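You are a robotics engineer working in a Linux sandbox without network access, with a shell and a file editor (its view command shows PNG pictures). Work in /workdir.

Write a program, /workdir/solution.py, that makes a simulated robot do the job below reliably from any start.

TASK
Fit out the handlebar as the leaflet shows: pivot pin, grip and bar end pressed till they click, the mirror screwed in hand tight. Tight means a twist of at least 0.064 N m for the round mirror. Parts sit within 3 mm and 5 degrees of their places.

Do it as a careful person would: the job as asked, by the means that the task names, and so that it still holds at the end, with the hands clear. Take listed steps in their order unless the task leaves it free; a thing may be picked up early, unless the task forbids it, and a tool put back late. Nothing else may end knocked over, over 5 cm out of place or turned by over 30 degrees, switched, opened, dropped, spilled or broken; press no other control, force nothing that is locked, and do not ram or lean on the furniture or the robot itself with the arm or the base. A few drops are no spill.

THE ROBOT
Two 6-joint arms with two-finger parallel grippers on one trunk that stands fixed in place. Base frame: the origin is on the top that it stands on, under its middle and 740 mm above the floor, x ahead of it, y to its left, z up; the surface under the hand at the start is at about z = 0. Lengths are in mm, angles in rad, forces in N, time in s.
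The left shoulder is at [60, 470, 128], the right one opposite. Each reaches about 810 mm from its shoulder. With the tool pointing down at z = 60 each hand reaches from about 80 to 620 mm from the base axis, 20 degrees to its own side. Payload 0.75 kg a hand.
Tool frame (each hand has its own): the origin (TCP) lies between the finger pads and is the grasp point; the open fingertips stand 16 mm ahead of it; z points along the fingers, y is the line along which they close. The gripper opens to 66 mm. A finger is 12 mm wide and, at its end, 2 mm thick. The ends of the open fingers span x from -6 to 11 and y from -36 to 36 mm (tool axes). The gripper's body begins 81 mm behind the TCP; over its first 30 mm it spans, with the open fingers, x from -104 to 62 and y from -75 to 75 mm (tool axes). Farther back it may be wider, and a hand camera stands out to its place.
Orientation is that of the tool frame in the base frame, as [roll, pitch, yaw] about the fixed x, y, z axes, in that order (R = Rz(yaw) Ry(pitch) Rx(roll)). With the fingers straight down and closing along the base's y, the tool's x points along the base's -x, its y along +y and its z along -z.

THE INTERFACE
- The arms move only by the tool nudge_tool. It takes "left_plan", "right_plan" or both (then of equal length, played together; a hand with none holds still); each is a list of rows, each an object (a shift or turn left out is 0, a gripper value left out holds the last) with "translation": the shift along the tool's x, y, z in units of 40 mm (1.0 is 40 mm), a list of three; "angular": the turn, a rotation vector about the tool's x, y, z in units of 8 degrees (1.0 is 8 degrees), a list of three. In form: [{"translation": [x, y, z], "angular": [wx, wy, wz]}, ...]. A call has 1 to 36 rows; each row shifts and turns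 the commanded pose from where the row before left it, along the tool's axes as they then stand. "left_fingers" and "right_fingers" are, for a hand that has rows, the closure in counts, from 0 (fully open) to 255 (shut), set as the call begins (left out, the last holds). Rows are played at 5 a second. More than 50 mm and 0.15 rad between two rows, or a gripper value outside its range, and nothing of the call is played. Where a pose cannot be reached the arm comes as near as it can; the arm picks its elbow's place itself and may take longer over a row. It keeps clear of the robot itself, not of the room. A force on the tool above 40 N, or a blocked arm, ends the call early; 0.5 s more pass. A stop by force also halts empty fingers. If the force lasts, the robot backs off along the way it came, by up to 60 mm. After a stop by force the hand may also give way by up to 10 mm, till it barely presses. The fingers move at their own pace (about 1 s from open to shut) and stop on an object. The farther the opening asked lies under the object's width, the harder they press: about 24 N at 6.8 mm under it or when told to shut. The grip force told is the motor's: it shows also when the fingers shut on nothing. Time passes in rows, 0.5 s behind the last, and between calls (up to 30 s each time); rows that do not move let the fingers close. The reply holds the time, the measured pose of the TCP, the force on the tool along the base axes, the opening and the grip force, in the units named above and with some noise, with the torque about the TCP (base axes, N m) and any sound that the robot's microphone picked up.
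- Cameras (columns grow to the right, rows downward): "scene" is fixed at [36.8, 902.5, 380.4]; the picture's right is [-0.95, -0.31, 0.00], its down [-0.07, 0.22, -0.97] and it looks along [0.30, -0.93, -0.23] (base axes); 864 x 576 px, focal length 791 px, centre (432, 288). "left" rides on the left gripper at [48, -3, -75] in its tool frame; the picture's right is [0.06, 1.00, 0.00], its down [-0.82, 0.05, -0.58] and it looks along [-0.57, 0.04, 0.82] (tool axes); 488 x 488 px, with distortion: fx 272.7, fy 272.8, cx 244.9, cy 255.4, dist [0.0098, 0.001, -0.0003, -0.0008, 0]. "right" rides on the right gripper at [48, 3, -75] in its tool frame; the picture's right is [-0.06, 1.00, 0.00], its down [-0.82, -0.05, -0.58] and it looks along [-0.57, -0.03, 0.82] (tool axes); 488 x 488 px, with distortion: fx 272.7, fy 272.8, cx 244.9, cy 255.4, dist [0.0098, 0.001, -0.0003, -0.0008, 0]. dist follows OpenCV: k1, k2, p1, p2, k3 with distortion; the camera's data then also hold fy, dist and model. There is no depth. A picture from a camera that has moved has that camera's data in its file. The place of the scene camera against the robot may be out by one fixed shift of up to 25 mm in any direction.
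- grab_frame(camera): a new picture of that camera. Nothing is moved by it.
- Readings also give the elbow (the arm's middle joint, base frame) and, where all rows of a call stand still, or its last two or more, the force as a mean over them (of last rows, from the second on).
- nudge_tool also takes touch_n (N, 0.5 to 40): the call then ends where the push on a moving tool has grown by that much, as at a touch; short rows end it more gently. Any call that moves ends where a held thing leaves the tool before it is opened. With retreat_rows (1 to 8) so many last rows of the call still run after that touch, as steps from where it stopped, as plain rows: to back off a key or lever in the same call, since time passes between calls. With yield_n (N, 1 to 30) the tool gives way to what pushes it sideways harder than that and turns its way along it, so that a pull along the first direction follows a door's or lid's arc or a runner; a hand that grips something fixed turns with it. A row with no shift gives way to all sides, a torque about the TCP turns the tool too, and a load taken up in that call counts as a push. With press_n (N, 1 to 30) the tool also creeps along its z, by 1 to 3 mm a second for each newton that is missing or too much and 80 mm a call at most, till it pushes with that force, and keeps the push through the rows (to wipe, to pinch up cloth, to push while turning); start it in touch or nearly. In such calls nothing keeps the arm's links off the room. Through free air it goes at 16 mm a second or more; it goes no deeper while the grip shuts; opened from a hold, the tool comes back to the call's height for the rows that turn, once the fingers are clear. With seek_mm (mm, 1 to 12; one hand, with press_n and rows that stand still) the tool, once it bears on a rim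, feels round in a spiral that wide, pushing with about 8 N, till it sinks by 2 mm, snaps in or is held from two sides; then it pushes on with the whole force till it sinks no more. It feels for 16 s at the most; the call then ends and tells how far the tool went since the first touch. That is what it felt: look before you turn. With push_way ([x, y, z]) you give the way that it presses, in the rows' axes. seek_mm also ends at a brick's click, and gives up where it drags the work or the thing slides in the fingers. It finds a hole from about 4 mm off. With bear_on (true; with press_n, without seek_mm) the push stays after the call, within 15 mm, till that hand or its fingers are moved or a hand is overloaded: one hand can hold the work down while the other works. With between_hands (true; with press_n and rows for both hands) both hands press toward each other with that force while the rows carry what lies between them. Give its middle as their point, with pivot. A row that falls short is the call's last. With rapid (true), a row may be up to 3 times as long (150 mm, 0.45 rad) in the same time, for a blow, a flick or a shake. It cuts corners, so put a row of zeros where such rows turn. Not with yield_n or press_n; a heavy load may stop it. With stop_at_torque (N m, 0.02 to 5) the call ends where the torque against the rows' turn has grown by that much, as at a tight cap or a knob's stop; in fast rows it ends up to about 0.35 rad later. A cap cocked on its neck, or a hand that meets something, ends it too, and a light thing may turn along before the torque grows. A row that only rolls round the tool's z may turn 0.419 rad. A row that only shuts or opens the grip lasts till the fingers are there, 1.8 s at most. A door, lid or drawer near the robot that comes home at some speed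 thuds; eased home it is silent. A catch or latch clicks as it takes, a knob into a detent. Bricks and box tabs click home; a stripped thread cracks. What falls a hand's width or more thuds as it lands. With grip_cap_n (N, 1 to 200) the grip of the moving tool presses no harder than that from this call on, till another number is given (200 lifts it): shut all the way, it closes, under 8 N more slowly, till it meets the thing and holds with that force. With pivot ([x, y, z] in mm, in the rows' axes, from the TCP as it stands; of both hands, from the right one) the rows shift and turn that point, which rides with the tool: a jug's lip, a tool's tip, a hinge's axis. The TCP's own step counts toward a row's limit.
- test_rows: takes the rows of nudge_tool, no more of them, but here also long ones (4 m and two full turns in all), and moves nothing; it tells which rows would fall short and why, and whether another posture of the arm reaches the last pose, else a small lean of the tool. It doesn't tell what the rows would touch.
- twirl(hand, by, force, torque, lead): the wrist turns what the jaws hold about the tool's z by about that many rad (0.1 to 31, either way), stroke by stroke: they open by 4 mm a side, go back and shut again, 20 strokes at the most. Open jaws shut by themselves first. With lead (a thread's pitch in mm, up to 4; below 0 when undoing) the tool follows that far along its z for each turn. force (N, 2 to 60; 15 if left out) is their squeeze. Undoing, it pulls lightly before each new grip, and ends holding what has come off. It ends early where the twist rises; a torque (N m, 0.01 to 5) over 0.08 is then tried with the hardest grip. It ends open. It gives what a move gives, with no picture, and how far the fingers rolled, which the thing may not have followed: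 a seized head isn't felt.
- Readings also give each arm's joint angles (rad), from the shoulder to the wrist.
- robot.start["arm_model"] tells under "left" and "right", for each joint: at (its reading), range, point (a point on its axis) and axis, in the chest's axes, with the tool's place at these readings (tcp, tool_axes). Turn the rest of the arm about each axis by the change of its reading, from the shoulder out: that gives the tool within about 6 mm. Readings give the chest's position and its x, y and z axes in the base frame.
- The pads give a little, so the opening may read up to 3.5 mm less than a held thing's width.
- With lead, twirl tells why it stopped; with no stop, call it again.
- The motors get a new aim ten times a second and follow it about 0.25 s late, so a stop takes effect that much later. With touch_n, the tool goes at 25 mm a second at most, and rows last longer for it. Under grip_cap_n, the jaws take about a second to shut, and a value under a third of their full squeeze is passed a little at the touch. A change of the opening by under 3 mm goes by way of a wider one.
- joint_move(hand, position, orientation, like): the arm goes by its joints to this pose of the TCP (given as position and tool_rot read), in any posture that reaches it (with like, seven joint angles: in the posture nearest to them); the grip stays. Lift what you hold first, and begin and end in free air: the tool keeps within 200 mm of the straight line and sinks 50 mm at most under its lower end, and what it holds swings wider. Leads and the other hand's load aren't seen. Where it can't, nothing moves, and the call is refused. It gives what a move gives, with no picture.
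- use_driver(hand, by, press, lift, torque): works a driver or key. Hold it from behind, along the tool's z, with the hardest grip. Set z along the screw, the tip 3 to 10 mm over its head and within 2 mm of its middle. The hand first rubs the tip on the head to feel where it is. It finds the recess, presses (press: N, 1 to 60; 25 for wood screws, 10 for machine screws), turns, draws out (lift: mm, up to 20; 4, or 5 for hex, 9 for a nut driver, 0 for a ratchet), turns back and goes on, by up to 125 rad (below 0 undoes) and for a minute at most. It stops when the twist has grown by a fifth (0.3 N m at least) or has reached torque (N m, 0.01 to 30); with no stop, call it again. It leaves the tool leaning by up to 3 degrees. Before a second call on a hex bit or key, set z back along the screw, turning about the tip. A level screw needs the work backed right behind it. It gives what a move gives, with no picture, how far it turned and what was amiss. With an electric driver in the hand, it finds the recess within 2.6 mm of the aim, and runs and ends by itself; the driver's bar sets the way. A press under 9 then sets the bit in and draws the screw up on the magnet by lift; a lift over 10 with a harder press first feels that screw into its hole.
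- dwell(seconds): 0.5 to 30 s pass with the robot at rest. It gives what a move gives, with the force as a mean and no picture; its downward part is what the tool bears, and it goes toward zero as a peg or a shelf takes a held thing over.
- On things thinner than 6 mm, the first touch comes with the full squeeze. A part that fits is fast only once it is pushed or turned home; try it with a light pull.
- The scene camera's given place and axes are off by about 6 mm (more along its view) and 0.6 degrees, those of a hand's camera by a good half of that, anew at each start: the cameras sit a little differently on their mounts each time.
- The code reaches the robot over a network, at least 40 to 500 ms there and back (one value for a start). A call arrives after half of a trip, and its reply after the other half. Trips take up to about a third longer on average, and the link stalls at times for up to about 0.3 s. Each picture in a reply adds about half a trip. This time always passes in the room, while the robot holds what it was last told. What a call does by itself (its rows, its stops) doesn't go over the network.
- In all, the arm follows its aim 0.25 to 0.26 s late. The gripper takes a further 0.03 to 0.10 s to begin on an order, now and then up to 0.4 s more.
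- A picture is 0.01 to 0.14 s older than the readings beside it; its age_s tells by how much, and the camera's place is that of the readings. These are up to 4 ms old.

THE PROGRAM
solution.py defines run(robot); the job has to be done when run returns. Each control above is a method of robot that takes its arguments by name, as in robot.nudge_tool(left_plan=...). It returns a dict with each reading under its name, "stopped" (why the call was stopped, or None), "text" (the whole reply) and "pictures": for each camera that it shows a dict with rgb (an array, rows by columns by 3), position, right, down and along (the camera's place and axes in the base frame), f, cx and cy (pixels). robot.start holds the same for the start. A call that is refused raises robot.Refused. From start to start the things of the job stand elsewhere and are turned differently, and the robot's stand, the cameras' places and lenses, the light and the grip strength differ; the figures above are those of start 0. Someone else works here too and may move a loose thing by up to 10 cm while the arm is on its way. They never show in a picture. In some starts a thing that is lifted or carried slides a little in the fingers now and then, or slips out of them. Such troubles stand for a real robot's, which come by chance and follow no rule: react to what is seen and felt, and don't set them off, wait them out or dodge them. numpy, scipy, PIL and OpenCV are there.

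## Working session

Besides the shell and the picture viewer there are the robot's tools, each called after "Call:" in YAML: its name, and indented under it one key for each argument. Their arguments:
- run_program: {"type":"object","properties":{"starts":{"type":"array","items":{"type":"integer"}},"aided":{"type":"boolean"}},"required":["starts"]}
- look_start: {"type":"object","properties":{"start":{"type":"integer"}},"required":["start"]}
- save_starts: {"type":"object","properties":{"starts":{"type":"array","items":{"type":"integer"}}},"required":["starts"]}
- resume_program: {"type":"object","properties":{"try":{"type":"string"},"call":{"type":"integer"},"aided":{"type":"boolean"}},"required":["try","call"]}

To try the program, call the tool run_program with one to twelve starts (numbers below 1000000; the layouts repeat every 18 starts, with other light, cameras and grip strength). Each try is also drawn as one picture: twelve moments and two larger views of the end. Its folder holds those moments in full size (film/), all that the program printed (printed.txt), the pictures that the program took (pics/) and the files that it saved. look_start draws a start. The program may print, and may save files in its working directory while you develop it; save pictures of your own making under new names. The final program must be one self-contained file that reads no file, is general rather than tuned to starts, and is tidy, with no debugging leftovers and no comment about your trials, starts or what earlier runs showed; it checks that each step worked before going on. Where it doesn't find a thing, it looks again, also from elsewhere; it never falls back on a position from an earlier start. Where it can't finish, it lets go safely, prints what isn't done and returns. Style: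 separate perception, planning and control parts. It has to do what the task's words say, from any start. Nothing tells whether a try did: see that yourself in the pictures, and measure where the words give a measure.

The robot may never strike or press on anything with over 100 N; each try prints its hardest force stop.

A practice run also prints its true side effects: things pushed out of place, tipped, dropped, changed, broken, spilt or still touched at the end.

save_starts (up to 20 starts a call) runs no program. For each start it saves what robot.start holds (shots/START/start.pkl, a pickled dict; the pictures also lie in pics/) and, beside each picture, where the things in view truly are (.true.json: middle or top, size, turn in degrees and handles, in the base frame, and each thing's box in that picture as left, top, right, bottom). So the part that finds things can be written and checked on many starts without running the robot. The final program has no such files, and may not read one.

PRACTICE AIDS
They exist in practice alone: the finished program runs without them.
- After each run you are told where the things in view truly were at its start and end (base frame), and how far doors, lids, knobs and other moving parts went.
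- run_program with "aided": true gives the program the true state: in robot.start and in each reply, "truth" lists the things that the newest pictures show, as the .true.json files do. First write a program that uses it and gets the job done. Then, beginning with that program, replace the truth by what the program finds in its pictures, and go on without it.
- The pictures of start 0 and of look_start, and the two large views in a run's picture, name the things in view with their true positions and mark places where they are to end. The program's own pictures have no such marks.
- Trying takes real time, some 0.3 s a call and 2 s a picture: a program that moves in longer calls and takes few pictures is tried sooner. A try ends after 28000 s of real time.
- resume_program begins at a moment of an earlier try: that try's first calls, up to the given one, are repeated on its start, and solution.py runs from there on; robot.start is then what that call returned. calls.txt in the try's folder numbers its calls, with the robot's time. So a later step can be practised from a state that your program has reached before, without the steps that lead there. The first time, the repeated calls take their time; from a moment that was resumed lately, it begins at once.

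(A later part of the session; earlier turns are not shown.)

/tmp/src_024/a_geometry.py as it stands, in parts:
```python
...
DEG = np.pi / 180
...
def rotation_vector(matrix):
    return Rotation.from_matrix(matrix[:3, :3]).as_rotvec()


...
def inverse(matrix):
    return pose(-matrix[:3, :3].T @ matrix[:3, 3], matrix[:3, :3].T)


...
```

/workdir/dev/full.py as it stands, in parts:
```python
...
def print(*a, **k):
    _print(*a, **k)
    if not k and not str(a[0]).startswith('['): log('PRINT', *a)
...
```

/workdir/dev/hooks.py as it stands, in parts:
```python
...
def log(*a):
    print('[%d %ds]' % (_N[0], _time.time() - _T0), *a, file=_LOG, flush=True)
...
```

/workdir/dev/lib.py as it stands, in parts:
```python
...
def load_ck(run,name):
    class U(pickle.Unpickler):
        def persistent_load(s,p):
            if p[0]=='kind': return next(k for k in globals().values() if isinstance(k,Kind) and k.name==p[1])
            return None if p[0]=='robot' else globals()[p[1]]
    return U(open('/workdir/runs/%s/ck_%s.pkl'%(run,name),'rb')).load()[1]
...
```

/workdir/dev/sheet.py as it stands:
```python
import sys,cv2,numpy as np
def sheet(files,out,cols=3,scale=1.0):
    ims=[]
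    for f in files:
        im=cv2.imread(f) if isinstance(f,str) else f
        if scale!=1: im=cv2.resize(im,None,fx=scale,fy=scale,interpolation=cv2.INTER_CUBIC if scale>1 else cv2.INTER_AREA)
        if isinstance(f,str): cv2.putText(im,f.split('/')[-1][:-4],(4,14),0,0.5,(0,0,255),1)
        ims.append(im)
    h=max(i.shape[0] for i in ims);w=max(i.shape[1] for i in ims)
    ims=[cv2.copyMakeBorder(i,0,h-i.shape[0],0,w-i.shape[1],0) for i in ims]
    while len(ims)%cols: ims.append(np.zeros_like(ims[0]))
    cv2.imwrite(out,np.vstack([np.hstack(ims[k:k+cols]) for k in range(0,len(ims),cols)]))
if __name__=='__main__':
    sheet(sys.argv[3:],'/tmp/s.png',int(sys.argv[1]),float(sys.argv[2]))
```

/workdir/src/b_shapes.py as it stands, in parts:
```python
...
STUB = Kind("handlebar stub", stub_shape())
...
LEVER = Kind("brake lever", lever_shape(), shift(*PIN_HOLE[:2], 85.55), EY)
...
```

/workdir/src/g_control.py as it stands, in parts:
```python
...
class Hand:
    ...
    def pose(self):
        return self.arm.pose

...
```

Call:
run_program:
  starts: [0,5,4,12,14,2]
  aided: true

```text
start 0: the program ran to its end; ended at 726 s after 409 calls; force stops 0; side effects: none; picture: runs/025_start0/film.png
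truly, at the start (base frame, mm): handlebar stub middle [308.0, -34.0, 57.0], turned 89.0 degrees; brake lever middle [171.0, 174.0, 6.0], turned 118.0 degrees; blue thrust ring middle [230.0, -299.0, 30.0], turned -61.0 degrees; throttle tube middle [297.0, -367.0, 31.0], turned -80.0 degrees; pivot pin middle [323.0, 168.0, 17.0], turned 3.0 degrees; hand grip middle [381.0, -376.0, 35.0], turned 91.0 degrees; red bar end middle [217.0, -400.0, 29.0], turned 83.0 degrees; round mirror middle [384.0, 302.0, 95.0], turned -77.0 degrees; grip board middle [317.0, -370.0, 12.0], turned -97.0 degrees; lever board middle [300.0, 283.0, 17.0], turned -77.0 degrees; teal t-shirt middle [465.0, 742.0, 38.0], its own corners (two of the hem, then the upper outer ends) [[337.0, 791.0, 6.0], [407.0, 634.0, 6.0], [484.0, 661.0, 18.0], [428.0, 795.0, 5.0]], the middle of its top edge [508.0, 660.0, 8.0], 13% lying open; washing basket middle [343.0, 734.0, 43.0], turned -90.0 degrees; teal t-shirt middle [213.0, 732.0, 40.0], its own corners (two of the hem, then the upper outer ends) [[278.0, 752.0, 6.0], [266.0, 762.0, 6.0], [298.0, 727.0, 5.0], [249.0, 847.0, 44.0]], the middle of its top edge [165.0, 764.0, 80.0], 12% lying open
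truly, at the end (base frame, mm): handlebar stub middle [250.0, -39.0, 57.0], turned -75.0 degrees; brake lever middle [297.0, -27.0, 82.0], turned -76.0 degrees; blue thrust ring middle [244.0, -16.0, 85.0], turned -165.0 degrees; throttle tube middle [260.0, -76.0, 85.0], turned -166.0 degrees; pivot pin middle [266.0, 40.0, 90.0], turned -116.0 degrees; hand grip middle [261.0, -81.0, 85.0], turned -169.0 degrees; red bar end middle [276.0, -136.0, 85.0], turned 16.0 degrees; round mirror middle [385.0, 302.0, 95.0], turned -78.0 degrees; lever board middle [301.0, 284.0, 17.0], turned -77.0 degrees; grip board middle [317.0, -370.0, 12.0], turned -97.0 degrees; handlebar leaflet middle [589.0, -6.0, 133.0], turned -89.0 degrees
P fit the brake lever True sim 278 s cpu 52 s
[132]   TRUE brake lever [ 1.8 49.2 82. ] yaw -1.0 tilt 2 stub [250.0, -39.0, 57.0] -75.0
[175] REPLY nudge_tool ['heard: snap']
[185] STEP fit the pivot pin True sim 365 s cpu 66 s
[185]   TRUE pivot pin [-72.2  35.9  90. ] yaw -41.0 tilt 0 stub [250.0, -39.0, 57.0] -75.0
[242] STEP fit the thrust ring True sim 459 s cpu 78 s
[242]   TRUE blue thrust ring [-22.8  -0.1  85. ] yaw -74.0 tilt 89 stub [250.0, -39.0, 57.0] -75.0
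[297] STEP fit the throttle tube True sim 545 s cpu 95 s
[297]   TRUE throttle tube [38.3  0.1 85. ] yaw 90.0 tilt 90 stub [250.0, -39.0, 57.0] -75.0
[341] REPLY nudge_tool ['heard: snap']
[351] STEP fit the hand grip True sim 635 s cpu 109 s
[351]   TRUE hand grip [43.4 -0.2 85. ] yaw -94.0 tilt 90 stub [250.0, -39.0, 57.0] -75.0
[393] REPLY nudge_tool ['heard: snap']
[403] STEP fit the bar end True sim 713 s cpu 121 s
[403]   TRUE red bar end [100.4   0.   85. ] yaw 91.0 tilt 90 stub [250.0, -39.0, 57.0] -75.0
[409]    r = f(self, *a, **k)
  File "solution.py", line 2158, in take
    hand, hold = self.hands[side], self.hover(side, kind, options)
                                   ~~~~~~~~~~^^^^^^^^^^^^^^^^^^^^^
  File "solution.py", line 2744, in g
    r = f(self, *a, **k)
  File "solution.py", line 2151, in hover
    if not self.sees(kind, side):
           ~~~~~~~~~^^^^^^^^^^^^
  File "solution.py", line 1981, in sees
    return refind(self.world, self.look(*sides)[0], kind)
  File "solution.py", line 1203, in refind
    best = best_sighting(world, views, kind, FAIR_MERIT)
  File "solution.py", line 1195, in best_sighting
    found = [sighting for side, view in views.items() for sighting in sightings(world, view, side, kind)]
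                                                                      ~~~~~~~~~^^^^^^^^^^^^^^^^^^^^^^^^^
  File "solution.py", line 2763, in sightings
    r = _sight(world, view, side, kind); log('  sightings', getattr(view, 'tag', ''), kind.name, ['%.2f %s r%d' % (s.merit, s.spot[:2, 3].round(), RESTS[kind].index(s.rest)) for s in r[:3]]); return r
                                                                                                                                                   ~~~~~~~~~~~~~~~~~^^^^^^^^
ValueError: Rest(pose=array([[ 1.,  0.,  0.,  0.],
       [ 0.,  1.,  0.,  0.],
       [ 0.,  0.,  1., 12.],
       [ 0.,  0.,  0.,  1.]]), level=np.float64(12.0), height_doubt=1.5, tilt_doubt=2, swing=3.141592653589793, steady=True) is not in list

start 5: the program ran to its end; ended at 892 s after 509 calls; force stops 0; side effects: none; picture: runs/025_start5/film.png
truly, at the start (base frame, mm): handlebar stub middle [378.0, 99.0, 57.0], turned -8.0 degrees; brake lever middle [348.0, 365.0, 24.0], turned 101.0 degrees; blue thrust ring middle [250.0, -280.0, 30.0], turned -33.0 degrees; throttle tube middle [341.0, -308.0, 31.0], turned -52.0 degrees; pivot pin middle [526.0, 302.0, 17.0], turned 145.0 degrees; hand grip middle [420.0, -277.0, 35.0], turned 119.0 degrees; red bar end middle [287.0, -375.0, 29.0], turned 111.0 degrees; round mirror middle [464.0, 312.0, 95.0], turned -90.0 degrees; grip board middle [360.0, -302.0, 12.0], turned -69.0 degrees; lever board middle [378.0, 312.0, 17.0], turned -90.0 degrees; handlebar leaflet middle [675.0, 43.0, 133.0], turned -89.0 degrees
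truly, at the end (base frame, mm): handlebar stub middle [252.0, -7.0, 57.0], turned -85.0 degrees; brake lever middle [301.0, -4.0, 82.0], turned -86.0 degrees; blue thrust ring middle [250.0, 17.0, 85.0], turned -175.0 degrees; throttle tube middle [256.0, -45.0, 85.0], turned -176.0 degrees; pivot pin middle [282.0, 68.0, 90.0], turned -165.0 degrees; hand grip middle [256.0, -50.0, 85.0], turned 9.0 degrees; red bar end middle [261.0, -107.0, 85.0], turned 177.0 degrees; round mirror middle [245.0, 67.0, 185.0], turned 92.0 degrees; grip board middle [361.0, -301.0, 12.0], turned -69.0 degrees; lever board middle [378.0, 312.0, 17.0], turned -90.0 degrees
[12] STEP find the stub and the boards True sim 20 s cpu 10 s
[30] STEP find the loose parts True sim 57 s cpu 25 s
[50] STEP turn the stub to the arms True sim 103 s cpu 29 s
[83] wiggle brake lever
[100] STEP fit the brake lever True sim 202 s cpu 46 s
[100]   TRUE brake lever [ 1.4 50.1 82. ] yaw -1.0 tilt 2 stub [252.0, -7.0, 57.0] -85.0
[130] REPLY nudge_tool ['heard: snap']
[140] STEP fit the pivot pin True sim 262 s cpu 59 s
[140]   TRUE pivot pin [-72.1  36.4  90. ] yaw -80.0 tilt 1 stub [252.0, -7.0, 57.0] -85.0
[199] STEP fit the thrust ring True sim 354 s cpu 73 s
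[199]   TRUE blue thrust ring [-24.1   0.1  85. ] yaw -91.0 tilt 90 stub [252.0, -7.0, 57.0] -85.0
[248] STEP fit the throttle tube True sim 426 s cpu 87 s
[248]   TRUE throttle tube [38.1 -0.3 85. ] yaw 90.0 tilt 90 stub [252.0, -7.0, 57.0] -85.0
[292] REPLY nudge_tool ['heard: snap']
[302] STEP fit the hand grip True sim 509 s cpu 101 s
[302]   TRUE hand grip [43.2  0.2 85. ] yaw 103.0 tilt 90 stub [252.0, -7.0, 57.0] -85.0
[335] wiggle bar end
[349] REPLY nudge_tool ['heard: snap']
[359] STEP fit the bar end True sim 601 s cpu 116 s
[359]   TRUE red bar end [100.4   0.3  85. ] yaw 261.0 tilt 91 stub [252.0, -7.0, 57.0] -85.0
[503] STEP fit the mirror True sim 867 s cpu 140 s
[503]   TRUE round mirror [-74.3  -0.5 185. ] yaw 177.0 tilt 0 stub [252.0, -7.0, 57.0] -85.0
[506] STEP check the lever True sim 877 s cpu 142 s
[509] STEP clear the hands True sim 892 s cpu 143 s
The handlebar is fitted out.

start 4: the program ran to its end; ended at 1132 s after 508 calls; force stops 0; side effects: none; picture: runs/025_start4/film.png
truly, at the start (base frame, mm): handlebar stub middle [275.0, -51.0, 57.0], turned -146.0 degrees; brake lever middle [301.0, 270.0, 22.0], turned -55.0 degrees; blue thrust ring middle [201.0, -306.0, 30.0], turned -49.0 degrees; throttle tube middle [281.0, -358.0, 31.0], turned -67.0 degrees; pivot pin middle [183.0, 99.0, 17.0], turned -53.0 degrees; hand grip middle [366.0, -349.0, 35.0], turned 104.0 degrees; red bar end middle [211.0, -408.0, 29.0], turned 95.0 degrees; round mirror middle [407.0, 269.0, 95.0], turned -101.0 degrees; grip board middle [301.0, -357.0, 12.0], turned -85.0 degrees; lever board middle [323.0, 285.0, 17.0], turned -101.0 degrees; teal t-shirt middle [213.0, 732.0, 40.0], its own corners (two of the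 hem, then the upper outer ends) [[278.0, 752.0, 6.0], [266.0, 762.0, 6.0], [298.0, 727.0, 5.0], [249.0, 847.0, 44.0]], the middle of its top edge [165.0, 764.0, 80.0], 12% lying open; washing basket middle [343.0, 734.0, 43.0], turned -90.0 degrees; teal t-shirt middle [465.0, 742.0, 38.0], its own corners (two of the hem, then the upper outer ends) [[337.0, 791.0, 6.0], [407.0, 634.0, 6.0], [484.0, 661.0, 18.0], [428.0, 795.0, 5.0]], the middle of its top edge [508.0, 660.0, 8.0], 13% lying open
truly, at the end (base frame, mm): handlebar stub middle [261.0, -5.0, 57.0], turned -98.0 degrees; brake lever middle [309.0, -14.0, 82.0], turned -101.0 degrees; blue thrust ring middle [265.0, 18.0, 85.0], turned 171.0 degrees; throttle tube middle [256.0, -43.0, 85.0], turned 171.0 degrees; pivot pin middle [308.0, 61.0, 90.0], turned 12.0 degrees; hand grip middle [255.0, -48.0, 85.0], turned 168.0 degrees; red bar end middle [247.0, -104.0, 85.0], turned -7.0 degrees; round mirror middle [271.0, 68.0, 185.0], turned 101.0 degrees; grip board middle [303.0, -356.0, 12.0], turned -84.0 degrees; lever board middle [322.0, 285.0, 17.0], turned -101.0 degrees; teal t-shirt middle [213.0, 732.0, 40.0], its own corners (two of the hem, then the upper outer ends) [[278.0, 752.0, 6.0], [266.0, 762.0, 6.0], [298.0, 727.0, 5.0], [249.0, 847.0, 44.0]], the middle of its top edge [165.0, 764.0, 80.0], 12% lying open; washing basket middle [343.0, 734.0, 43.0], turned -90.0 degrees
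[12] STEP find the stub and the boards True sim 24 s cpu 11 s
[33] STEP find the loose parts True sim 79 s cpu 29 s
[52] STEP turn the stub to the arms True sim 123 s cpu 34 s
[102] STEP fit the brake lever True sim 222 s cpu 48 s
[102]   TRUE brake lever [ 3.1 49.9 82. ] yaw -2.0 tilt 2 stub [261.0, -5.0, 57.0] -98.0
[141] REPLY nudge_tool ['heard: snap']
[151] STEP fit the pivot pin True sim 320 s cpu 61 s
[151]   TRUE pivot pin [-71.9  37.4  90. ] yaw 110.0 tilt 1 stub [261.0, -5.0, 57.0] -98.0
[204] STEP fit the thrust ring True sim 438 s cpu 79 s
[204]   TRUE blue thrust ring [-23.3   0.8  85. ] yaw 271.0 tilt 90 stub [261.0, -5.0, 57.0] -98.0
[256] STEP fit the throttle tube True sim 553 s cpu 97 s
[256]   TRUE throttle tube [38.3  0.3 85. ] yaw 90.0 tilt 90 stub [261.0, -5.0, 57.0] -98.0
[297] REPLY nudge_tool ['heard: snap']
[307] STEP fit the hand grip True sim 662 s cpu 114 s
[307]   TRUE hand grip [43.4  0.  85. ] yaw 268.0 tilt 90 stub [261.0, -5.0, 57.0] -98.0
[336] wiggle bar end
[350] REPLY nudge_tool ['heard: snap']
[360] STEP fit the bar end True sim 767 s cpu 127 s
[360]   TRUE red bar end [100.   -0.1  85. ] yaw 88.0 tilt 90 stub [261.0, -5.0, 57.0] -98.0
[503] STEP fit the mirror True sim 1106 s cpu 151 s
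[503]   TRUE round mirror [-73.7  -0.3 185. ] yaw 199.0 tilt 0 stub [261.0, -5.0, 57.0] -98.0
[506] STEP check the lever True sim 1116 s cpu 153 s
[508] STEP clear the hands True sim 1131 s cpu 154 s
The handlebar is fitted out.

start 12: the program ran to its end; ended at 1038 s after 535 calls; force stops 0; side effects: none; picture: runs/025_start12/film.png
truly, at the start (base frame, mm): handlebar stub middle [350.0, -8.0, 57.0], turned 95.0 degrees; brake lever middle [255.0, 261.0, 15.0], turned -24.0 degrees; blue thrust ring middle [178.0, -352.0, 30.0], turned -42.0 degrees; throttle tube middle [265.0, -394.0, 31.0], turned -60.0 degrees; hand grip middle [347.0, -375.0, 35.0], turned 111.0 degrees; red bar end middle [200.0, -452.0, 29.0], turned 102.0 degrees; round mirror middle [387.0, 295.0, 95.0], turned -92.0 degrees; grip board middle [284.0, -390.0, 12.0], turned -78.0 degrees; lever board middle [301.0, 298.0, 17.0], turned -92.0 degrees; teal t-shirt middle [465.0, 742.0, 38.0], its own corners (two of the hem, then the upper outer ends) [[337.0, 791.0, 6.0], [407.0, 634.0, 6.0], [484.0, 661.0, 18.0], [428.0, 795.0, 5.0]], the middle of its top edge [508.0, 660.0, 8.0], 13% lying open; washing basket middle [343.0, 734.0, 43.0], turned -90.0 degrees; teal t-shirt middle [213.0, 732.0, 40.0], its own corners (two of the hem, then the upper outer ends) [[278.0, 752.0, 6.0], [266.0, 762.0, 6.0], [298.0, 727.0, 5.0], [249.0, 847.0, 44.0]], the middle of its top edge [165.0, 764.0, 80.0], 12% lying open
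truly, at the end (base frame, mm): handlebar stub middle [269.0, -9.0, 57.0], turned -93.0 degrees; brake lever middle [319.0, -12.0, 83.0], turned -94.0 degrees; blue thrust ring middle [270.0, 15.0, 85.0], turned -3.0 degrees; pivot pin middle [309.0, 61.0, 90.0], turned 51.0 degrees; hand grip middle [266.0, -52.0, 85.0], turned -2.0 degrees; red bar end middle [263.0, -110.0, 85.0], turned -3.0 degrees; round mirror middle [387.0, 295.0, 95.0], turned -92.0 degrees; lever board middle [301.0, 298.0, 17.0], turned -92.0 degrees; grip board middle [284.0, -390.0, 12.0], turned -78.0 degrees; handlebar leaflet middle [626.0, -54.0, 133.0], turned -92.0 degrees
1] STEP fit the brake lever True sim 468 s cpu 72 s
[231]   TRUE brake lever [ 0.4 50.1 83. ] yaw 0.0 tilt 2 stub [269.0, -9.0, 57.0] -93.0
[267] REPLY nudge_tool ['heard: snap']
[277] STEP fit the pivot pin True sim 561 s cpu 84 s
[277]   TRUE pivot pin [-72.   36.3  90. ] yaw 144.0 tilt 1 stub [269.0, -9.0, 57.0] -93.0
[347] STEP fit the thrust ring True sim 692 s cpu 103 s
[347]   TRUE blue thrust ring [-24.   -0.3  85. ] yaw 90.0 tilt 90 stub [269.0, -9.0, 57.0] -93.0
[402] STEP fit the throttle tube True sim 795 s cpu 119 s
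[402]   TRUE throttle tube [38.1 -0.  85. ] yaw 90.0 tilt 90 stub [269.0, -9.0, 57.0] -93.0
[458] REPLY nudge_tool ['heard: snap']
[468] STEP fit the hand grip True sim 915 s cpu 136 s
[468]   TRUE hand grip [43.1 -0.7 85. ] yaw 91.0 tilt 90 stub [269.0, -9.0, 57.0] -93.0
[522] REPLY nudge_tool ['heard: snap']
[532] STEP fit the bar end True sim 1028 s cpu 153 s
[532]   TRUE red bar end [101.2  -0.7  85. ] yaw 90.0 tilt 90 stub [269.0, -9.0, 57.0] -93.0
[535]  File "solution.py", line 2081, in locate
    if not self.study(kind):
           ~~~~~~~~~~^^^^^^
  File "solution.py", line 2744, in g
    r = f(self, *a, **k)
  File "solution.py", line 2074, in study
    if self.go_to_study(side, kind, body.pose, 55, eyes) and self.sees(kind, side):
                                                             ~~~~~~~~~^^^^^^^^^^^^
  File "solution.py", line 1981, in sees
    return refind(self.world, self.look(*sides)[0], kind)
  File "solution.py", line 1203, in refind
    best = best_sighting(world, views, kind, FAIR_MERIT)
  File "solution.py", line 1195, in best_sighting
    found = [sighting for side, view in views.items() for sighting in sightings(world, view, side, kind)]
                                                                      ~~~~~~~~~^^^^^^^^^^^^^^^^^^^^^^^^^
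  File "solution.py", line 2763, in sightings
    r = _sight(world, view, side, kind); log('  sightings', getattr(view, 'tag', ''), kind.name, ['%.2f %s r%d' % (s.merit, s.spot[:2, 3].round(), RESTS[kind].index(s.rest)) for s in r[:3]]); return r
                                                                                                                                                   ~~~~~~~~~~~~~~~~~^^^^^^^^
ValueError: Rest(pose=array([[ 1.,  0.,  0.,  0.],
       [ 0.,  1.,  0.,  0.],
       [ 0.,  0.,  1., 12.],
       [ 0.,  0.,  0.,  1.]]), level=np.float64(12.0), height_doubt=1.5, tilt_doubt=2, swing=3.141592653589793, steady=True) is not in list

start 14: the program ran to its end; ended at 627 s after 418 calls; force stops 0; side effects: none; picture: runs/025_start14/film.png
truly, at the start (base frame, mm): handlebar stub middle [273.0, -34.0, 57.0], turned -140.0 degrees; brake lever middle [190.0, 301.0, 14.0], turned 133.0 degrees; blue thrust ring middle [197.0, -340.0, 30.0], turned -53.0 degrees; throttle tube middle [273.0, -398.0, 31.0], turned -72.0 degrees; pivot pin middle [452.0, 204.0, 26.0], turned 78.0 degrees; hand grip middle [358.0, -396.0, 35.0], turned 99.0 degrees; red bar end middle [199.0, -442.0, 29.0], turned 91.0 degrees; round mirror middle [403.0, 282.0, 95.0], turned -88.0 degrees; grip board middle [293.0, -398.0, 12.0], turned -89.0 degrees; lever board middle [317.0, 279.0, 17.0], turned -88.0 degrees; handlebar leaflet middle [579.0, -122.0, 133.0], turned -91.0 degrees; teal t-shirt middle [465.0, 742.0, 38.0], its own corners (two of the hem, then the upper outer ends) [[337.0, 791.0, 6.0], [407.0, 634.0, 6.0], [484.0, 661.0, 18.0], [428.0, 795.0, 5.0]], the middle of its top edge [508.0, 660.0, 8.0], 13% lying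 open; washing basket middle [343.0, 734.0, 43.0], turned -90.0 degrees; teal t-shirt middle [213.0, 732.0, 40.0], its own corners (two of the hem, then the upper outer ends) [[278.0, 752.0, 6.0], [266.0, 762.0, 6.0], [298.0, 727.0, 5.0], [249.0, 847.0, 44.0]], the middle of its top edge [165.0, 764.0, 80.0], 12% lying open
truly, at the end (base frame, mm): handlebar stub middle [253.0, -9.0, 57.0], turned -89.0 degrees; brake lever middle [304.0, -12.0, 82.0], turned -89.0 degrees; blue thrust ring middle [197.0, -340.0, 30.0], turned -53.0 degrees; throttle tube middle [273.0, -398.0, 31.0], turned -72.0 degrees; pivot pin middle [288.0, 62.0, 106.0], turned 101.0 degrees; hand grip middle [358.0, -396.0, 35.0], turned 99.0 degrees; red bar end middle [199.0, -442.0, 29.0], turned 91.0 degrees; round mirror middle [403.0, 282.0, 95.0], turned -88.0 degrees; grip board middle [293.0, -398.0, 12.0], turned -89.0 degrees; lever board middle [317.0, 279.0, 17.0], turned -88.0 degrees; handlebar leaflet middle [579.0, -122.0, 133.0], turned -91.0 degrees; teal t-shirt middle [213.0, 732.0, 40.0], its own corners (two of the hem, then the upper outer ends) [[278.0, 752.0, 6.0], [266.0, 762.0, 6.0], [298.0, 727.0, 5.0], [249.0, 847.0, 44.0]], the middle of its top edge [165.0, 764.0, 80.0], 12% lying open; washing basket middle [343.0, 734.0, 43.0], turned -90.0 degrees
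[12] STEP find the stub and the boards True sim 22 s cpu 12 s
[28] STEP find the loose parts True sim 64 s cpu 25 s
[49] STEP turn the stub to the arms True sim 107 s cpu 29 s
[89] wiggle brake lever
[105] STEP fit the brake lever True sim 196 s cpu 44 s
[105]   TRUE brake lever [ 2.9 51.  82. ] yaw 0.0 tilt 2 stub [253.0, -9.0, 57.0] -89.0
fit the pivot pin: the pivot pin is not home
fit the pivot pin: the pivot pin is not home
fit the pivot pin: the pivot pin is not home
fit the pivot pin: the pivot pin is not home
fit the pivot pin: the pivot pin is not home
fit the pivot pin: the pivot pin is not home
fit the pivot pin: the pivot pin is not home
fit the pivot pin: the pivot pin is not home
[416] STEP fit the pivot pin False sim 616 s cpu 102 s
[416]   TRUE pivot pin [-70.4  36.2 106. ] yaw 190.0 tilt 3 stub [253.0, -9.0, 57.0] -89.0
[418] STEP clear the hands True sim 626 s cpu 103 s
Not done: fit the pivot pin; fit the thrust ring; fit the throttle tube; fit the hand grip; fit the bar end; fit the mirror; check the lever

start 2: the program ran to its end; ended at 671 s after 389 calls; force stops 0; side effects: none; picture: runs/025_start2/film.png
truly, at the start (base frame, mm): handlebar stub middle [389.0, -33.0, 57.0], turned -172.0 degrees; brake lever middle [231.0, 328.0, 12.0], turned 179.0 degrees; blue thrust ring middle [303.0, -232.0, 30.0], turned -73.0 degrees; throttle tube middle [355.0, -312.0, 31.0], turned -91.0 degrees; hand grip middle [436.0, -338.0, 35.0], turned 80.0 degrees; red bar end middle [271.0, -329.0, 29.0], turned 72.0 degrees; round mirror middle [462.0, 322.0, 95.0], turned -93.0 degrees; grip board middle [374.0, -319.0, 12.0], turned -108.0 degrees; lever board middle [376.0, 326.0, 17.0], turned -93.0 degrees; washing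 basket middle [393.0, 784.0, 43.0], turned -90.0 degrees; teal t-shirt middle [515.0, 792.0, 38.0], its own corners (two of the hem, then the upper outer ends) [[387.0, 841.0, 6.0], [457.0, 684.0, 6.0], [534.0, 711.0, 18.0], [478.0, 845.0, 5.0]], the middle of its top edge [558.0, 710.0, 8.0], 13% lying open; teal t-shirt middle [263.0, 782.0, 40.0], its own corners (two of the hem, then the upper outer ends) [[328.0, 802.0, 6.0], [316.0, 812.0, 6.0], [348.0, 777.0, 5.0], [299.0, 897.0, 44.0]], the middle of its top edge [215.0, 814.0, 80.0], 12% lying open
truly, at the end (base frame, mm): handlebar stub middle [245.0, -15.0, 57.0], turned -84.0 degrees; brake lever middle [294.0, -10.0, 82.0], turned -85.0 degrees; blue thrust ring middle [242.0, 9.0, 85.0], turned 6.0 degrees; throttle tube middle [249.0, -53.0, 85.0], turned -174.0 degrees; pivot pin middle [273.0, 61.0, 90.0], turned 18.0 degrees; hand grip middle [250.0, -58.0, 85.0], turned -174.0 degrees; red bar end middle [256.0, -114.0, 85.0], turned -3.0 degrees; round mirror middle [462.0, 322.0, 95.0], turned -93.0 degrees; lever board middle [376.0, 326.0, 17.0], turned -93.0 degrees; grip board middle [375.0, -319.0, 12.0], turned -108.0 degrees; handlebar leaflet middle [668.0, 3.0, 133.0], turned -88.0 degrees
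0 s
[114]   TRUE brake lever [ 0.1 49.3 82. ] yaw 0.0 tilt 2 stub [245.0, -15.0, 57.0] -84.0
[152] REPLY nudge_tool ['heard: snap']
[162] STEP fit the pivot pin True sim 313 s cpu 63 s
[162]   TRUE pivot pin [-72.7  35.8  90. ] yaw 102.0 tilt 0 stub [245.0, -15.0, 57.0] -84.0
[189] wiggle thrust ring
[217] STEP fit the thrust ring True sim 407 s cpu 77 s
[217]   TRUE blue thrust ring [-24.2  -0.5  85. ] yaw 90.0 tilt 90 stub [245.0, -15.0, 57.0] -84.0
[268] STEP fit the throttle tube True sim 486 s cpu 92 s
[268]   TRUE throttle tube [38.2  0.  85. ] yaw -90.0 tilt 90 stub [245.0, -15.0, 57.0] -84.0
[311] REPLY nudge_tool ['heard: snap']
[321] STEP fit the hand grip True sim 562 s cpu 105 s
[321]   TRUE hand grip [43.3  0.5 85. ] yaw -90.0 tilt 90 stub [245.0, -15.0, 57.0] -84.0
[363] wiggle bar end
[376] REPLY nudge_tool ['heard: snap']
[386] STEP fit the bar end True sim 663 s cpu 120 s
[386]   TRUE red bar end [99.6  0.6 85. ] yaw 81.0 tilt 89 stub [245.0, -15.0, 57.0] -84.0
[389]  File "solution.py", line 2081, in locate
    if not self.study(kind):
           ~~~~~~~~~~^^^^^^
  File "solution.py", line 2744, in g
    r = f(self, *a, **k)
  File "solution.py", line 2074, in study
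    if self.go_to_study(side, kind, body.pose, 55, eyes) and self.sees(kind, side):
                                                             ~~~~~~~~~^^^^^^^^^^^^
  File "solution.py", line 1981, in sees
    return refind(self.world, self.look(*sides)[0], kind)
  File "solution.py", line 1203, in refind
    best = best_sighting(world, views, kind, FAIR_MERIT)
  File "solution.py", line 1195, in best_sighting
    found = [sighting for side, view in views.items() for sighting in sightings(world, view, side, kind)]
                                                                      ~~~~~~~~~^^^^^^^^^^^^^^^^^^^^^^^^^
  File "solution.py", line 2763, in sightings
    r = _sight(world, view, side, kind); log('  sightings', getattr(view, 'tag', ''), kind.name, ['%.2f %s r%d' % (s.merit, s.spot[:2, 3].round(), RESTS[kind].index(s.rest)) for s in r[:3]]); return r
                                                                                                                                                   ~~~~~~~~~~~~~~~~~^^^^^^^^
ValueError: Rest(pose=array([[ 1.,  0.,  0.,  0.],
       [ 0.,  1.,  0.,  0.],
       [ 0.,  0.,  1., 12.],
       [ 0.,  0.,  0.,  1.]]), level=np.float64(12.0), height_doubt=1.5, tilt_doubt=2, swing=3.141592653589793, steady=True) is not in list
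```

```bash
cd /workdir; sed -i "s/RESTS\[kind\].index(s.rest))/RESTS[kind].index(s.rest) if s.rest in RESTS[kind] else 9)/" dev/full.py; grep -v "call " runs/025_start14/log.txt | sed -n '/> present left brake/,/STEP fit the brake/p' | cut -c1-170 | grep -v "handlebar stub"; grep -v "call " runs/025_start14/log.txt | sed -n '/> drive left pivot/,/PRINT/p' | cut -c1-150 | grep -v "handlebar stub" | head -20
```

```text
[63 173s] > present left brake lever
[65 183s] > post_observer left brake lever
[69 195s]   see 069_r brake lever OK sup 0.89 n 81 like 0.51  moved [ 0.5  0.1 -0.8] [3.1 0.7 0.1]
[69 195s]   see 069_l brake lever OK sup 0.71 n 119 like 0.94  moved [-0.8 -0.2 -0.4] [0.1 0.3 0.5]
[69 195s] watched True brake lever d 42.7 aside [ 0.3  0.  -2.4] ang [3.5 1.1 0.4] F [4. 3. 0.] w 8.6
[69 195s] > line_up left brake lever
[73 201s]   see 073_r brake lever OK sup 0.86 n 77 like 0.47  moved [ 0.2  0.1 -0. ] [ 0.2  0.  -0. ]
[73 201s]   see 073_l brake lever OK sup 0.71 n 113 like 0.94  moved [-0.1  0.1  0. ] [-0.2 -0.  -0.1]
[73 201s] watched True brake lever d 29.6 aside [ 2.4  0.  -3.5] ang [-0.   0.3  7.6] F [-2. -2. -3.] w 8.6
[78 208s]   settle left False 4 from [-0.  -0.4  6.7] [-0.  -0.3  0.4] to [ 1.6 -0.8 -1.6] [ 0.3 -0.1  0.2] trim [-0.3  1.1 -1.7 -0.3 -0.9 -4. ]
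[81 210s]   see 081_r brake lever OK sup 0.86 n 82 like 0.49  moved [0.2 0.  0. ] [0.2 0.  0. ]
[81 211s]   see 081_l brake lever OK sup 0.70 n 114 like 0.94  moved [-0.3 -0.  -0. ] [-0.1 -0.1 -0. ]
[81 211s] watched True brake lever d 25.2 aside [3.6 0.  1.3] ang [ 0.5 -0.1  7.8] F [6. 4. 1.] w 8.6
[85 215s]   settle left False 4 from [ 1.5 -0.6 -1.7] [0.4 0.1 0.3] to [ 0.9  0.2 -1.6] [ 0.3 -0.3  0.2] trim [-0.3  1.1  2.3 -0.3 -3.6 -3.7]
[88 218s]   see 088_r brake lever OK sup 0.86 n 83 like 0.49  moved [0.2 0.  0.2] [ 0.1  0.2 -0. ]
[88 218s]   see 088_l brake lever OK sup 0.70 n 117 like 0.94  moved [-0.1 -0.   0.1] [-0.  0.  0.]
[88 218s] watched True brake lever d 24.2 aside [3.2 0.  1.8] ang [0.4 0.3 7.8] F [-3. -2. -2.] w 8.6
[89 220s] adv to 15.9 f 2 brake lever d 20.5 aside [ 1.9  0.  -0.3] ang [ 0.7 -0.4  7.9] F [13. 14.  2.] w 8.6
[89 220s] wiggle brake lever
[90 226s] wiggled brake lever d 15.3 aside [ 3.6  0.  -1.1] ang [-0.6  0.2  7.6] F [ 3.  2. -4.] w 8.6
[91 227s] adv to 14.9 f 2 brake lever d 11.3 aside [ 3.8  0.  -0.7] ang [-0.4  0.   6.7] F [14.  8.  1.] w 8.6
[94 231s]   see 094_r brake lever OK sup 0.84 n 58 like 0.43  moved [0.5 0.  0.2] [ 0.1 -0.1  0. ]
[94 231s]   see 094_l brake lever OK sup 0.68 n 118 like 0.92  moved [-0.   0.1  0.1] [-0.6 -0.7 -0.2]
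[94 231s]   see 094_r brake lever OK sup 0.86 n 57 like 0.42 S moved [ 0.9 -0.6  0.7] [-0.1  0.1  0.6]
[94 231s]   see 094_l brake lever OK sup 0.73 n 120 like 0.87  moved [-0.   1.4 -1. ] [-0.9 -2.  -1.3]
[94 231s] watched True brake lever d 11.1 aside [ 4.2  0.  -0.5] ang [-0.8 -0.9  6.3] F [13.  8. -0.] w 8.6
[94 231s] > drive left brake lever
[95 235s] adv to 4.1 f 2 brake lever d 0.5 aside [ 1.3  0.  -0.5] ang [-0.  0.  0.] F [13.  9.  0.] w 8.6
[98 238s]   see 098_r brake lever OK sup 0.87 n 35 like 0.45  moved [-0.   0.   0.3] [0. 0. 0.]
[98 238s]   see 098_l brake lever OK sup 0.66 n 120 like 0.95  moved [ 0.2 -0.5  0.5] [0.3 0.2 0.5]
[98 238s]   see 098_r brake lever OK sup 0.89 n 37 like 0.44 S moved [ 0.1 -0.7  0.7] [0.1 0.5 0.7]
[98 238s]   see 098_l brake lever OK sup 0.68 n 115 like 0.97  moved [-0.4 -0.1  0.1] [ 0.1 -0.2  0. ]
[98 238s]   see 098_r brake lever OK sup 0.90 n 40 like 0.38 S moved [ 5.3 -8.1  6.1] [-2.8  3.9  7.4]
[98 238s]   see 098_l brake lever OK sup 0.70 n 118 like 0.94 S moved [-2.3  9.6 -6. ] [ 3.2 -5.1 -7.9]
[98 238s] watched True brake lever d -0.4 aside [0.9 0.  0. ] ang [0.1 0.2 0.1] F [ 8.  5. -1.] w 8.6
[98 238s] > let_go left brake lever
[100 241s] > draw_back left
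[105 247s]   see 105_r brake lever OK sup 0.86 n 47 like 0.47  moved [-0.4 -1.1 -0.3] [ 0.6  1.4 -0.8]
[105 247s]   see 105_l brake lever OK sup 0.72 n 155 like 0.98  moved [ 0.8  1.2 -1.1] [2.  1.  0.8]
[105 247s] STEP fit the brake lever True sim 196 s cpu 44 s
[138 307s] > drive left pivot pin
[139 309s] adv to 9.0 f 2 pivot pin d 15.4 aside [0.4 0.3 0. ] ang [ 0.3 -0.2  0. ] F [ 3.  2. 19.] w 11.6
[140 312s] adv to 12.4 f 6 pivot pin d 15.1 aside [0.3 0.4 0. ] ang [ 0.4 -0.4  0. ] F [ 5.  3. 19.] w 11.2
[141 315s] adv to 12.1 f 10 pivot pin d 14.0 aside [0.3 0.5 0. ] ang [ 0.2 -0.2  0. ] F [-6. -3. 11.] w 11.2
[142 318s] adv to 11.0 f 8 pivot pin d 13.4 aside [0.6 0.4 0. ] ang [ 0.2 -0.4  0. ] F [ 2.  1. 19.] w 11.6
[143 320s] adv to 10.4 f 12 pivot pin d 12.9 aside [0.5 0.3 0. ] ang [ 0.  -0.4  0. ] F [ 6.  4. 23.] w 11.6
[144 322s] adv to 9.9 f 16 pivot pin d 12.4 aside [0.2 0.2 0. ] ang [ 0.2 -0.4  0. ] F [ 4.  1. 22.] w 11.6
[145 325s] adv to 9.4 f 20 pivot pin d 11.2 aside [0.2 0.3 0. ] ang [ 0.2 -0.4  0. ] F [ 2.  1. 22.] w 11.6
[146 327s] adv to 8.2 f 18 pivot pin d 11.0 aside [0.1 0.3 0. ] ang [ 0.2 -0.4  0. ] F [ 1. -0. 21.] w 11.6
[147 330s] adv to 8.0 f 22 pivot pin d 10.9 aside [0.2 0.3 0. ] ang [ 0.2 -0.4  0. ] F [-2. -1. 21.] w 11.6
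[150 335s]   see 150_l lever board NO sup 0.97 n 31 like 0.63  moved [0. 0. 0.] [0. 0. 0.]
[150 335s]   see 150_r pivot pin OK sup 0.74 n 16 like 0.42  moved [0.  0.  2.7] [0.1 0.4 0. ]
[150 335s]   see 150_l pivot pin OK sup 0.81 n 47 like 0.85  moved [ 1.  -0.1  0.1] [ 0.2  0.1 -0. ]
[150 335s] watched True pivot pin d 13.4 aside [-0.1  1.1  0. ] ang [-0.4 -0.   0. ] F [-2. -1. 21.] w 11.6
[150 335s] > let_go left pivot pin
[152 339s] > draw_back left
[157 345s]   see 157_r pivot pin OK sup 0.81 n 35 like 0.73  moved [0.5 0.4 2.8] [ 0.5  0.3 -0. ]
[157 346s]   see 157_l pivot pin OK sup 0.78 n 45 like 0.71  moved [-2.  -0.5  0.3] [-0.1 -1.   0. ]
[157 346s] PRINT fit the pivot pin: the pivot pin is not home
[171 370s] > drive left pivot pin
```

```bash
cd /workdir; for s in 0 2 4 5 12; do echo "== $s"; grep -v "call " runs/025_start$s/log.txt | sed -n '/STEP turn the stub/,/STEP fit the brake/p' | grep "PRINT\|wiggle\|> pick_up\|> hand_over\|> lay\|> take\|> drive\|watched\|> post" | cut -c1-135 | tail -32; done | awk '/watched/{w=$0; next} {if(w)print w; w=""; print}' | head -90
```

```text
== 0
[67 195s] > pick_up brake lever
[67 197s] > take left brake lever
[79 213s] > hand_over left brake lever
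[79 215s] > lay_down left brake lever
[88 233s] > pick_up brake lever
[88 234s] > take left brake lever
[99 260s] > post_observer left brake lever
[114 292s] watched True brake lever d 22.9 aside [2.9 0.  0.6] ang [0.1 0.4 7.9] F [-5. -1. -3.] w 8.8
[115 294s] wiggle brake lever
[116 301s] wiggled brake lever d 14.0 aside [ 2.6  0.  -2.1] ang [-0.5  0.4  7.6] F [-2.  0. -6.] w 8.8
[120 307s] watched True brake lever d 10.9 aside [ 3.   0.  -0.7] ang [-0.9  0.1  6.7] F [15.  5. -0.] w 8.8
[120 307s] > drive left brake lever
[125 316s] watched True brake lever d 0.2 aside [1.  0.  0.1] ang [ 0.4  0.4 -1.1] F [15.  6.  0.] w 8.8
== 2
[73 204s] > pick_up brake lever
[73 204s] > take left brake lever
[86 228s] > post_observer left brake lever
[102 259s] watched True brake lever d 12.8 aside [2.4 0.  0.3] ang [-0.3 -0.   7.9] F [11.  5. -0.] w 8.7
[102 259s] > drive left brake lever
[107 267s] watched True brake lever d 0.1 aside [0.5 0.  0.5] ang [ 1.   0.3 -0.7] F [12.  6. -1.] w 8.7
== 4
[55 162s] > pick_up brake lever
[55 163s] > take left brake lever
[67 189s] > post_observer left brake lever
[90 233s] watched True brake lever d 14.9 aside [2.9 0.  1.1] ang [-0.1 -0.1  7.6] F [9. 9. 0.] w 8.6
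[90 233s] > drive left brake lever
[95 243s] watched True brake lever d -0.5 aside [1.2 0.  0.4] ang [ 0.7 -0.3 -0.5] F [10.  9. -0.] w 8.7
== 5
[53 155s] > pick_up brake lever
[53 156s] > take left brake lever
[66 191s] > post_observer left brake lever
[82 220s] watched True brake lever d 24.8 aside [3.2 0.  0.8] ang [-0.4  0.1  8.2] F [-7. -4. -3.] w 8.6
[83 223s] wiggle brake lever
[84 229s] wiggled brake lever d 16.2 aside [ 3.5  0.  -2.6] ang [-0.2 -0.1  7.5] F [ 7.  4. -4.] w 8.6
[88 234s] watched True brake lever d 10.5 aside [2.3 0.  1. ] ang [-3.3  0.7  6.8] F [11.  7. -1.] w 8.6
[88 234s] > drive left brake lever
[93 242s] watched True brake lever d -0.8 aside [0.5 0.  1.2] ang [-0.9  1.  -0.2] F [11.  6. -1.] w 8.6
== 12
[72 209s] > pick_up brake lever
[72 210s] > take left brake lever
[85 234s] > post_observer left brake lever
[100 264s] watched True brake lever d 23.5 aside [3.1 0.  0.7] ang [-0.1  0.1  7.8] F [-2. -2. -2.] w 8.8
[101 266s] wiggle brake lever
[102 273s] wiggled brake lever d 14.4 aside [ 4.6  0.  -1.8] ang [-0.6  0.1  7.4] F [ 1. -0. -5.] w 8.8
[106 279s] watched True brake lever d 11.9 aside [4.2 0.  0. ] ang [-0.2  0.1  6.5] F [10.  7. -1.] w 8.8
[106 279s] > drive left brake lever
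[111 289s] watched True brake lever d 0.1 aside [ 0.6  0.  -0.1] ang [ 0.7 -0.6 -1.1] F [ 7.  7. -1.] w 8.8
[118 300s] PRINT fit the brake lever: the brake lever is not home
[125 315s] > pick_up brake lever
[125 316s] > take left brake lever
[133 328s] > drive left brake lever
[137 336s] watched True brake lever d -0.9 aside [1.3 0.  0.1] ang [-1.3 -0.8  0.3] F [ 8.  7. -1.] w 8.8
[144 348s] PRINT fit the brake lever: the brake lever is not home
[151 363s] > pick_up brake lever
[151 364s] > take left brake lever
[160 388s] > drive left brake lever
[164 397s] watched True brake lever d -0.5 aside [-0.9  0.   4.5] ang [4.5 1.2 0.1] F [8. 7. 0.] w 8.8
[171 409s] PRINT fit the brake lever: the brake lever is not home
[179 429s] > pick_up brake lever
[179 429s] > take left brake lever
[190 454s] > drive left brake lever
[194 463s] watched True brake lever d -1.2 aside [1.1 0.  2.8] ang [0.  1.5 0.1] F [10.  8. -0.] w 8.8
[201 475s] PRINT fit the brake lever: the brake lever is not home
[208 488s] > pick_up brake lever
[208 488s] > take left brake lever
[220 514s] > drive left brake lever
```

```bash
cd /workdir; grep -v "call " runs/025_start12/log.txt | awk -F'[][ ]' '$2>=111 && $2<=125' | grep -v "handlebar stub\|board" | cut -c1-140 | head -24; cat > /tmp/t3.py <<'EOF'
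exec(open('/workdir/dev/lib.py').read())
import re
for run in sorted(glob.glob('/workdir/runs/02[45]_start*')):
    r=run.split('/')[-1]; o=r[-11:]
    for ck in '4','5','9':
        try: job=load_ck(r,ck)
        except Exception as e: continue
        w=job.world; rel=inverse(w[STUB].pose@LEVER.seat)@w[LEVER].pose
        if ck=='4': o+=' est %s %s'%(rel[:3,3].round(1),(rotation_vector(rel)/DEG).round(1))
        T=pickle.load(open(run+'/joints.pkl','rb')) and None
    m=re.search(r'TRUE brake lever (.*) stub',open(run+'/log.txt').read()); print(o,m and m.group(1))
EOF
OMP_NUM_THREADS=1 python /tmp/t3.py
```

```text
[111 289s]   see 111_r brake lever OK sup 0.82 n 102 like 0.44  moved [-0.1  0.4 -0.4] [ 1.4 -0.  -0.2]
[111 289s]   see 111_l brake lever OK sup 0.78 n 176 like 0.90  moved [0.3 0.2 0.1] [-0.8 -0.1 -0.1]
[111 289s] watched True brake lever d 0.1 aside [ 0.6  0.  -0.1] ang [ 0.7 -0.6 -1.1] F [ 7.  7. -1.] w 8.8
[111 289s] > let_go left brake lever
[113 293s] > draw_back left
[118 300s]   see 118_r brake lever OK sup 0.62 n 123 like 0.51  moved [-1.   0.7  3.9] [ 2.7 -0.1 -3. ]
[118 300s]   see 118_l brake lever OK sup 0.70 n 150 like 0.80  moved [-1.6 -1.4  0.4] [0.  1.5 3.1]
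[118 300s]   see 118_r brake lever OK sup 0.65 n 126 like 0.51 S moved [-1.4  2.2  3.9] [ 2.7 -0.7 -4.7]
[118 300s]   see 118_l brake lever OK sup 0.68 n 150 like 0.79  moved [-1.7 -3.   1.3] [0.2 2.4 4.6]
[118 300s] PRINT fit the brake lever: the brake lever is not home
[118 300s] > recover
[122 308s] > locate brake lever
[122 308s] > study brake lever
[125 315s]   see 125_l brake lever OK sup 0.83 n 119 like 0.91  moved [ 1.2 -0.1 -1.5] [-0.7  2.5 -0. ]
[125 315s] > pick_up brake lever
[125 316s] > take left brake lever
[125 316s] > hover left brake lever
024_start11 est [-0.3  0.  -0.3] [ 0.3  1.8 -0.3] [-0.4 50.1 83. ] yaw 0.0 tilt 2
024_start12 est [-1.  -0.5 -0.1] [-0.2  1.8 -0.1] [-0.5 50.1 83. ] yaw 0.0 tilt 2
024_start13 est [0.5 0.6 0.4] [-1.8  1.9 -1.1] [ 0.5 50.1 83. ] yaw -1.0 tilt 2
024_start14 est [0.3 0.1 0. ] [-1.9  1.4 -0.6] [ 0.9 50.  83. ] yaw -1.0 tilt 2
024_start15 est [-0.5  0.7 -1.5] [ 2.3  1.6 -0.8] [ 0.6 50.  82. ] yaw 0.0 tilt 2
024_start16 est [ 1.2  0.8 -0.7] [ 1.1  2.3 -1. ] [ 2.9 50.2 82. ] yaw -1.0 tilt 2
024_start17 est [ 1.4  0.6 -1. ] [ 0.6  1.7 -0.7] [ 1.6 50.  82. ] yaw -1.0 tilt 2
024_start2 est [-0.8 -0.5  0. ] [-0.8  1.5  0.3] [ 0.4 50.2 83. ] yaw 0.0 tilt 2
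024_start4 est [ 1.6 -0.   0. ] [-0.6  2.2 -0.5] [ 2.  49.6 82. ] yaw 0.0 tilt 2
024_start6 est [ 1.5 -0.1 -0.1] [-1.8  1.9 -0.6] [ 2.1 49.  82. ] yaw -1.0 tilt 2
024_start8 est [ 1.2 -0.  -0.2] [ 1.2  2.4 -0.5] [ 1.4 49.8 82. ] yaw 0.0 tilt 2
024_start9 est [-0.1  0.1 -0.2] [-0.   2.1 -0.2] [-0.2 49.6 83. ] yaw 0.0 tilt 2
025_start0 est [1.2 0.2 0.3] [-0.3  2.3 -1.1] [ 1.8 49.2 82. ] yaw -1.0 tilt 2
025_start12 est [-0.5 -0.6  1.8] [-2.5  0.   0.1] [ 0.4 50.1 83. ] yaw 0.0 tilt 2
025_start14 est [ 1.1 -0.2 -0.8] [2.8 2.6 0. ] [ 2.9 51.  82. ] yaw 0.0 tilt 2
025_start2 est [-0.7 -0.9  0.5] [-0.5  1.7 -0.2] [ 0.1 49.3 82. ] yaw 0.0 tilt 2
025_start4 est [ 1.  -0.4  0.8] [-1.   2.2 -0.6] [ 3.1 49.9 82. ] yaw -2.0 tilt 2
025_start5 est [1.1 0.2 0.6] [-0.9  2.3 -0.6] [ 1.4 50.1 82. ] yaw -1.0 tilt 2
```

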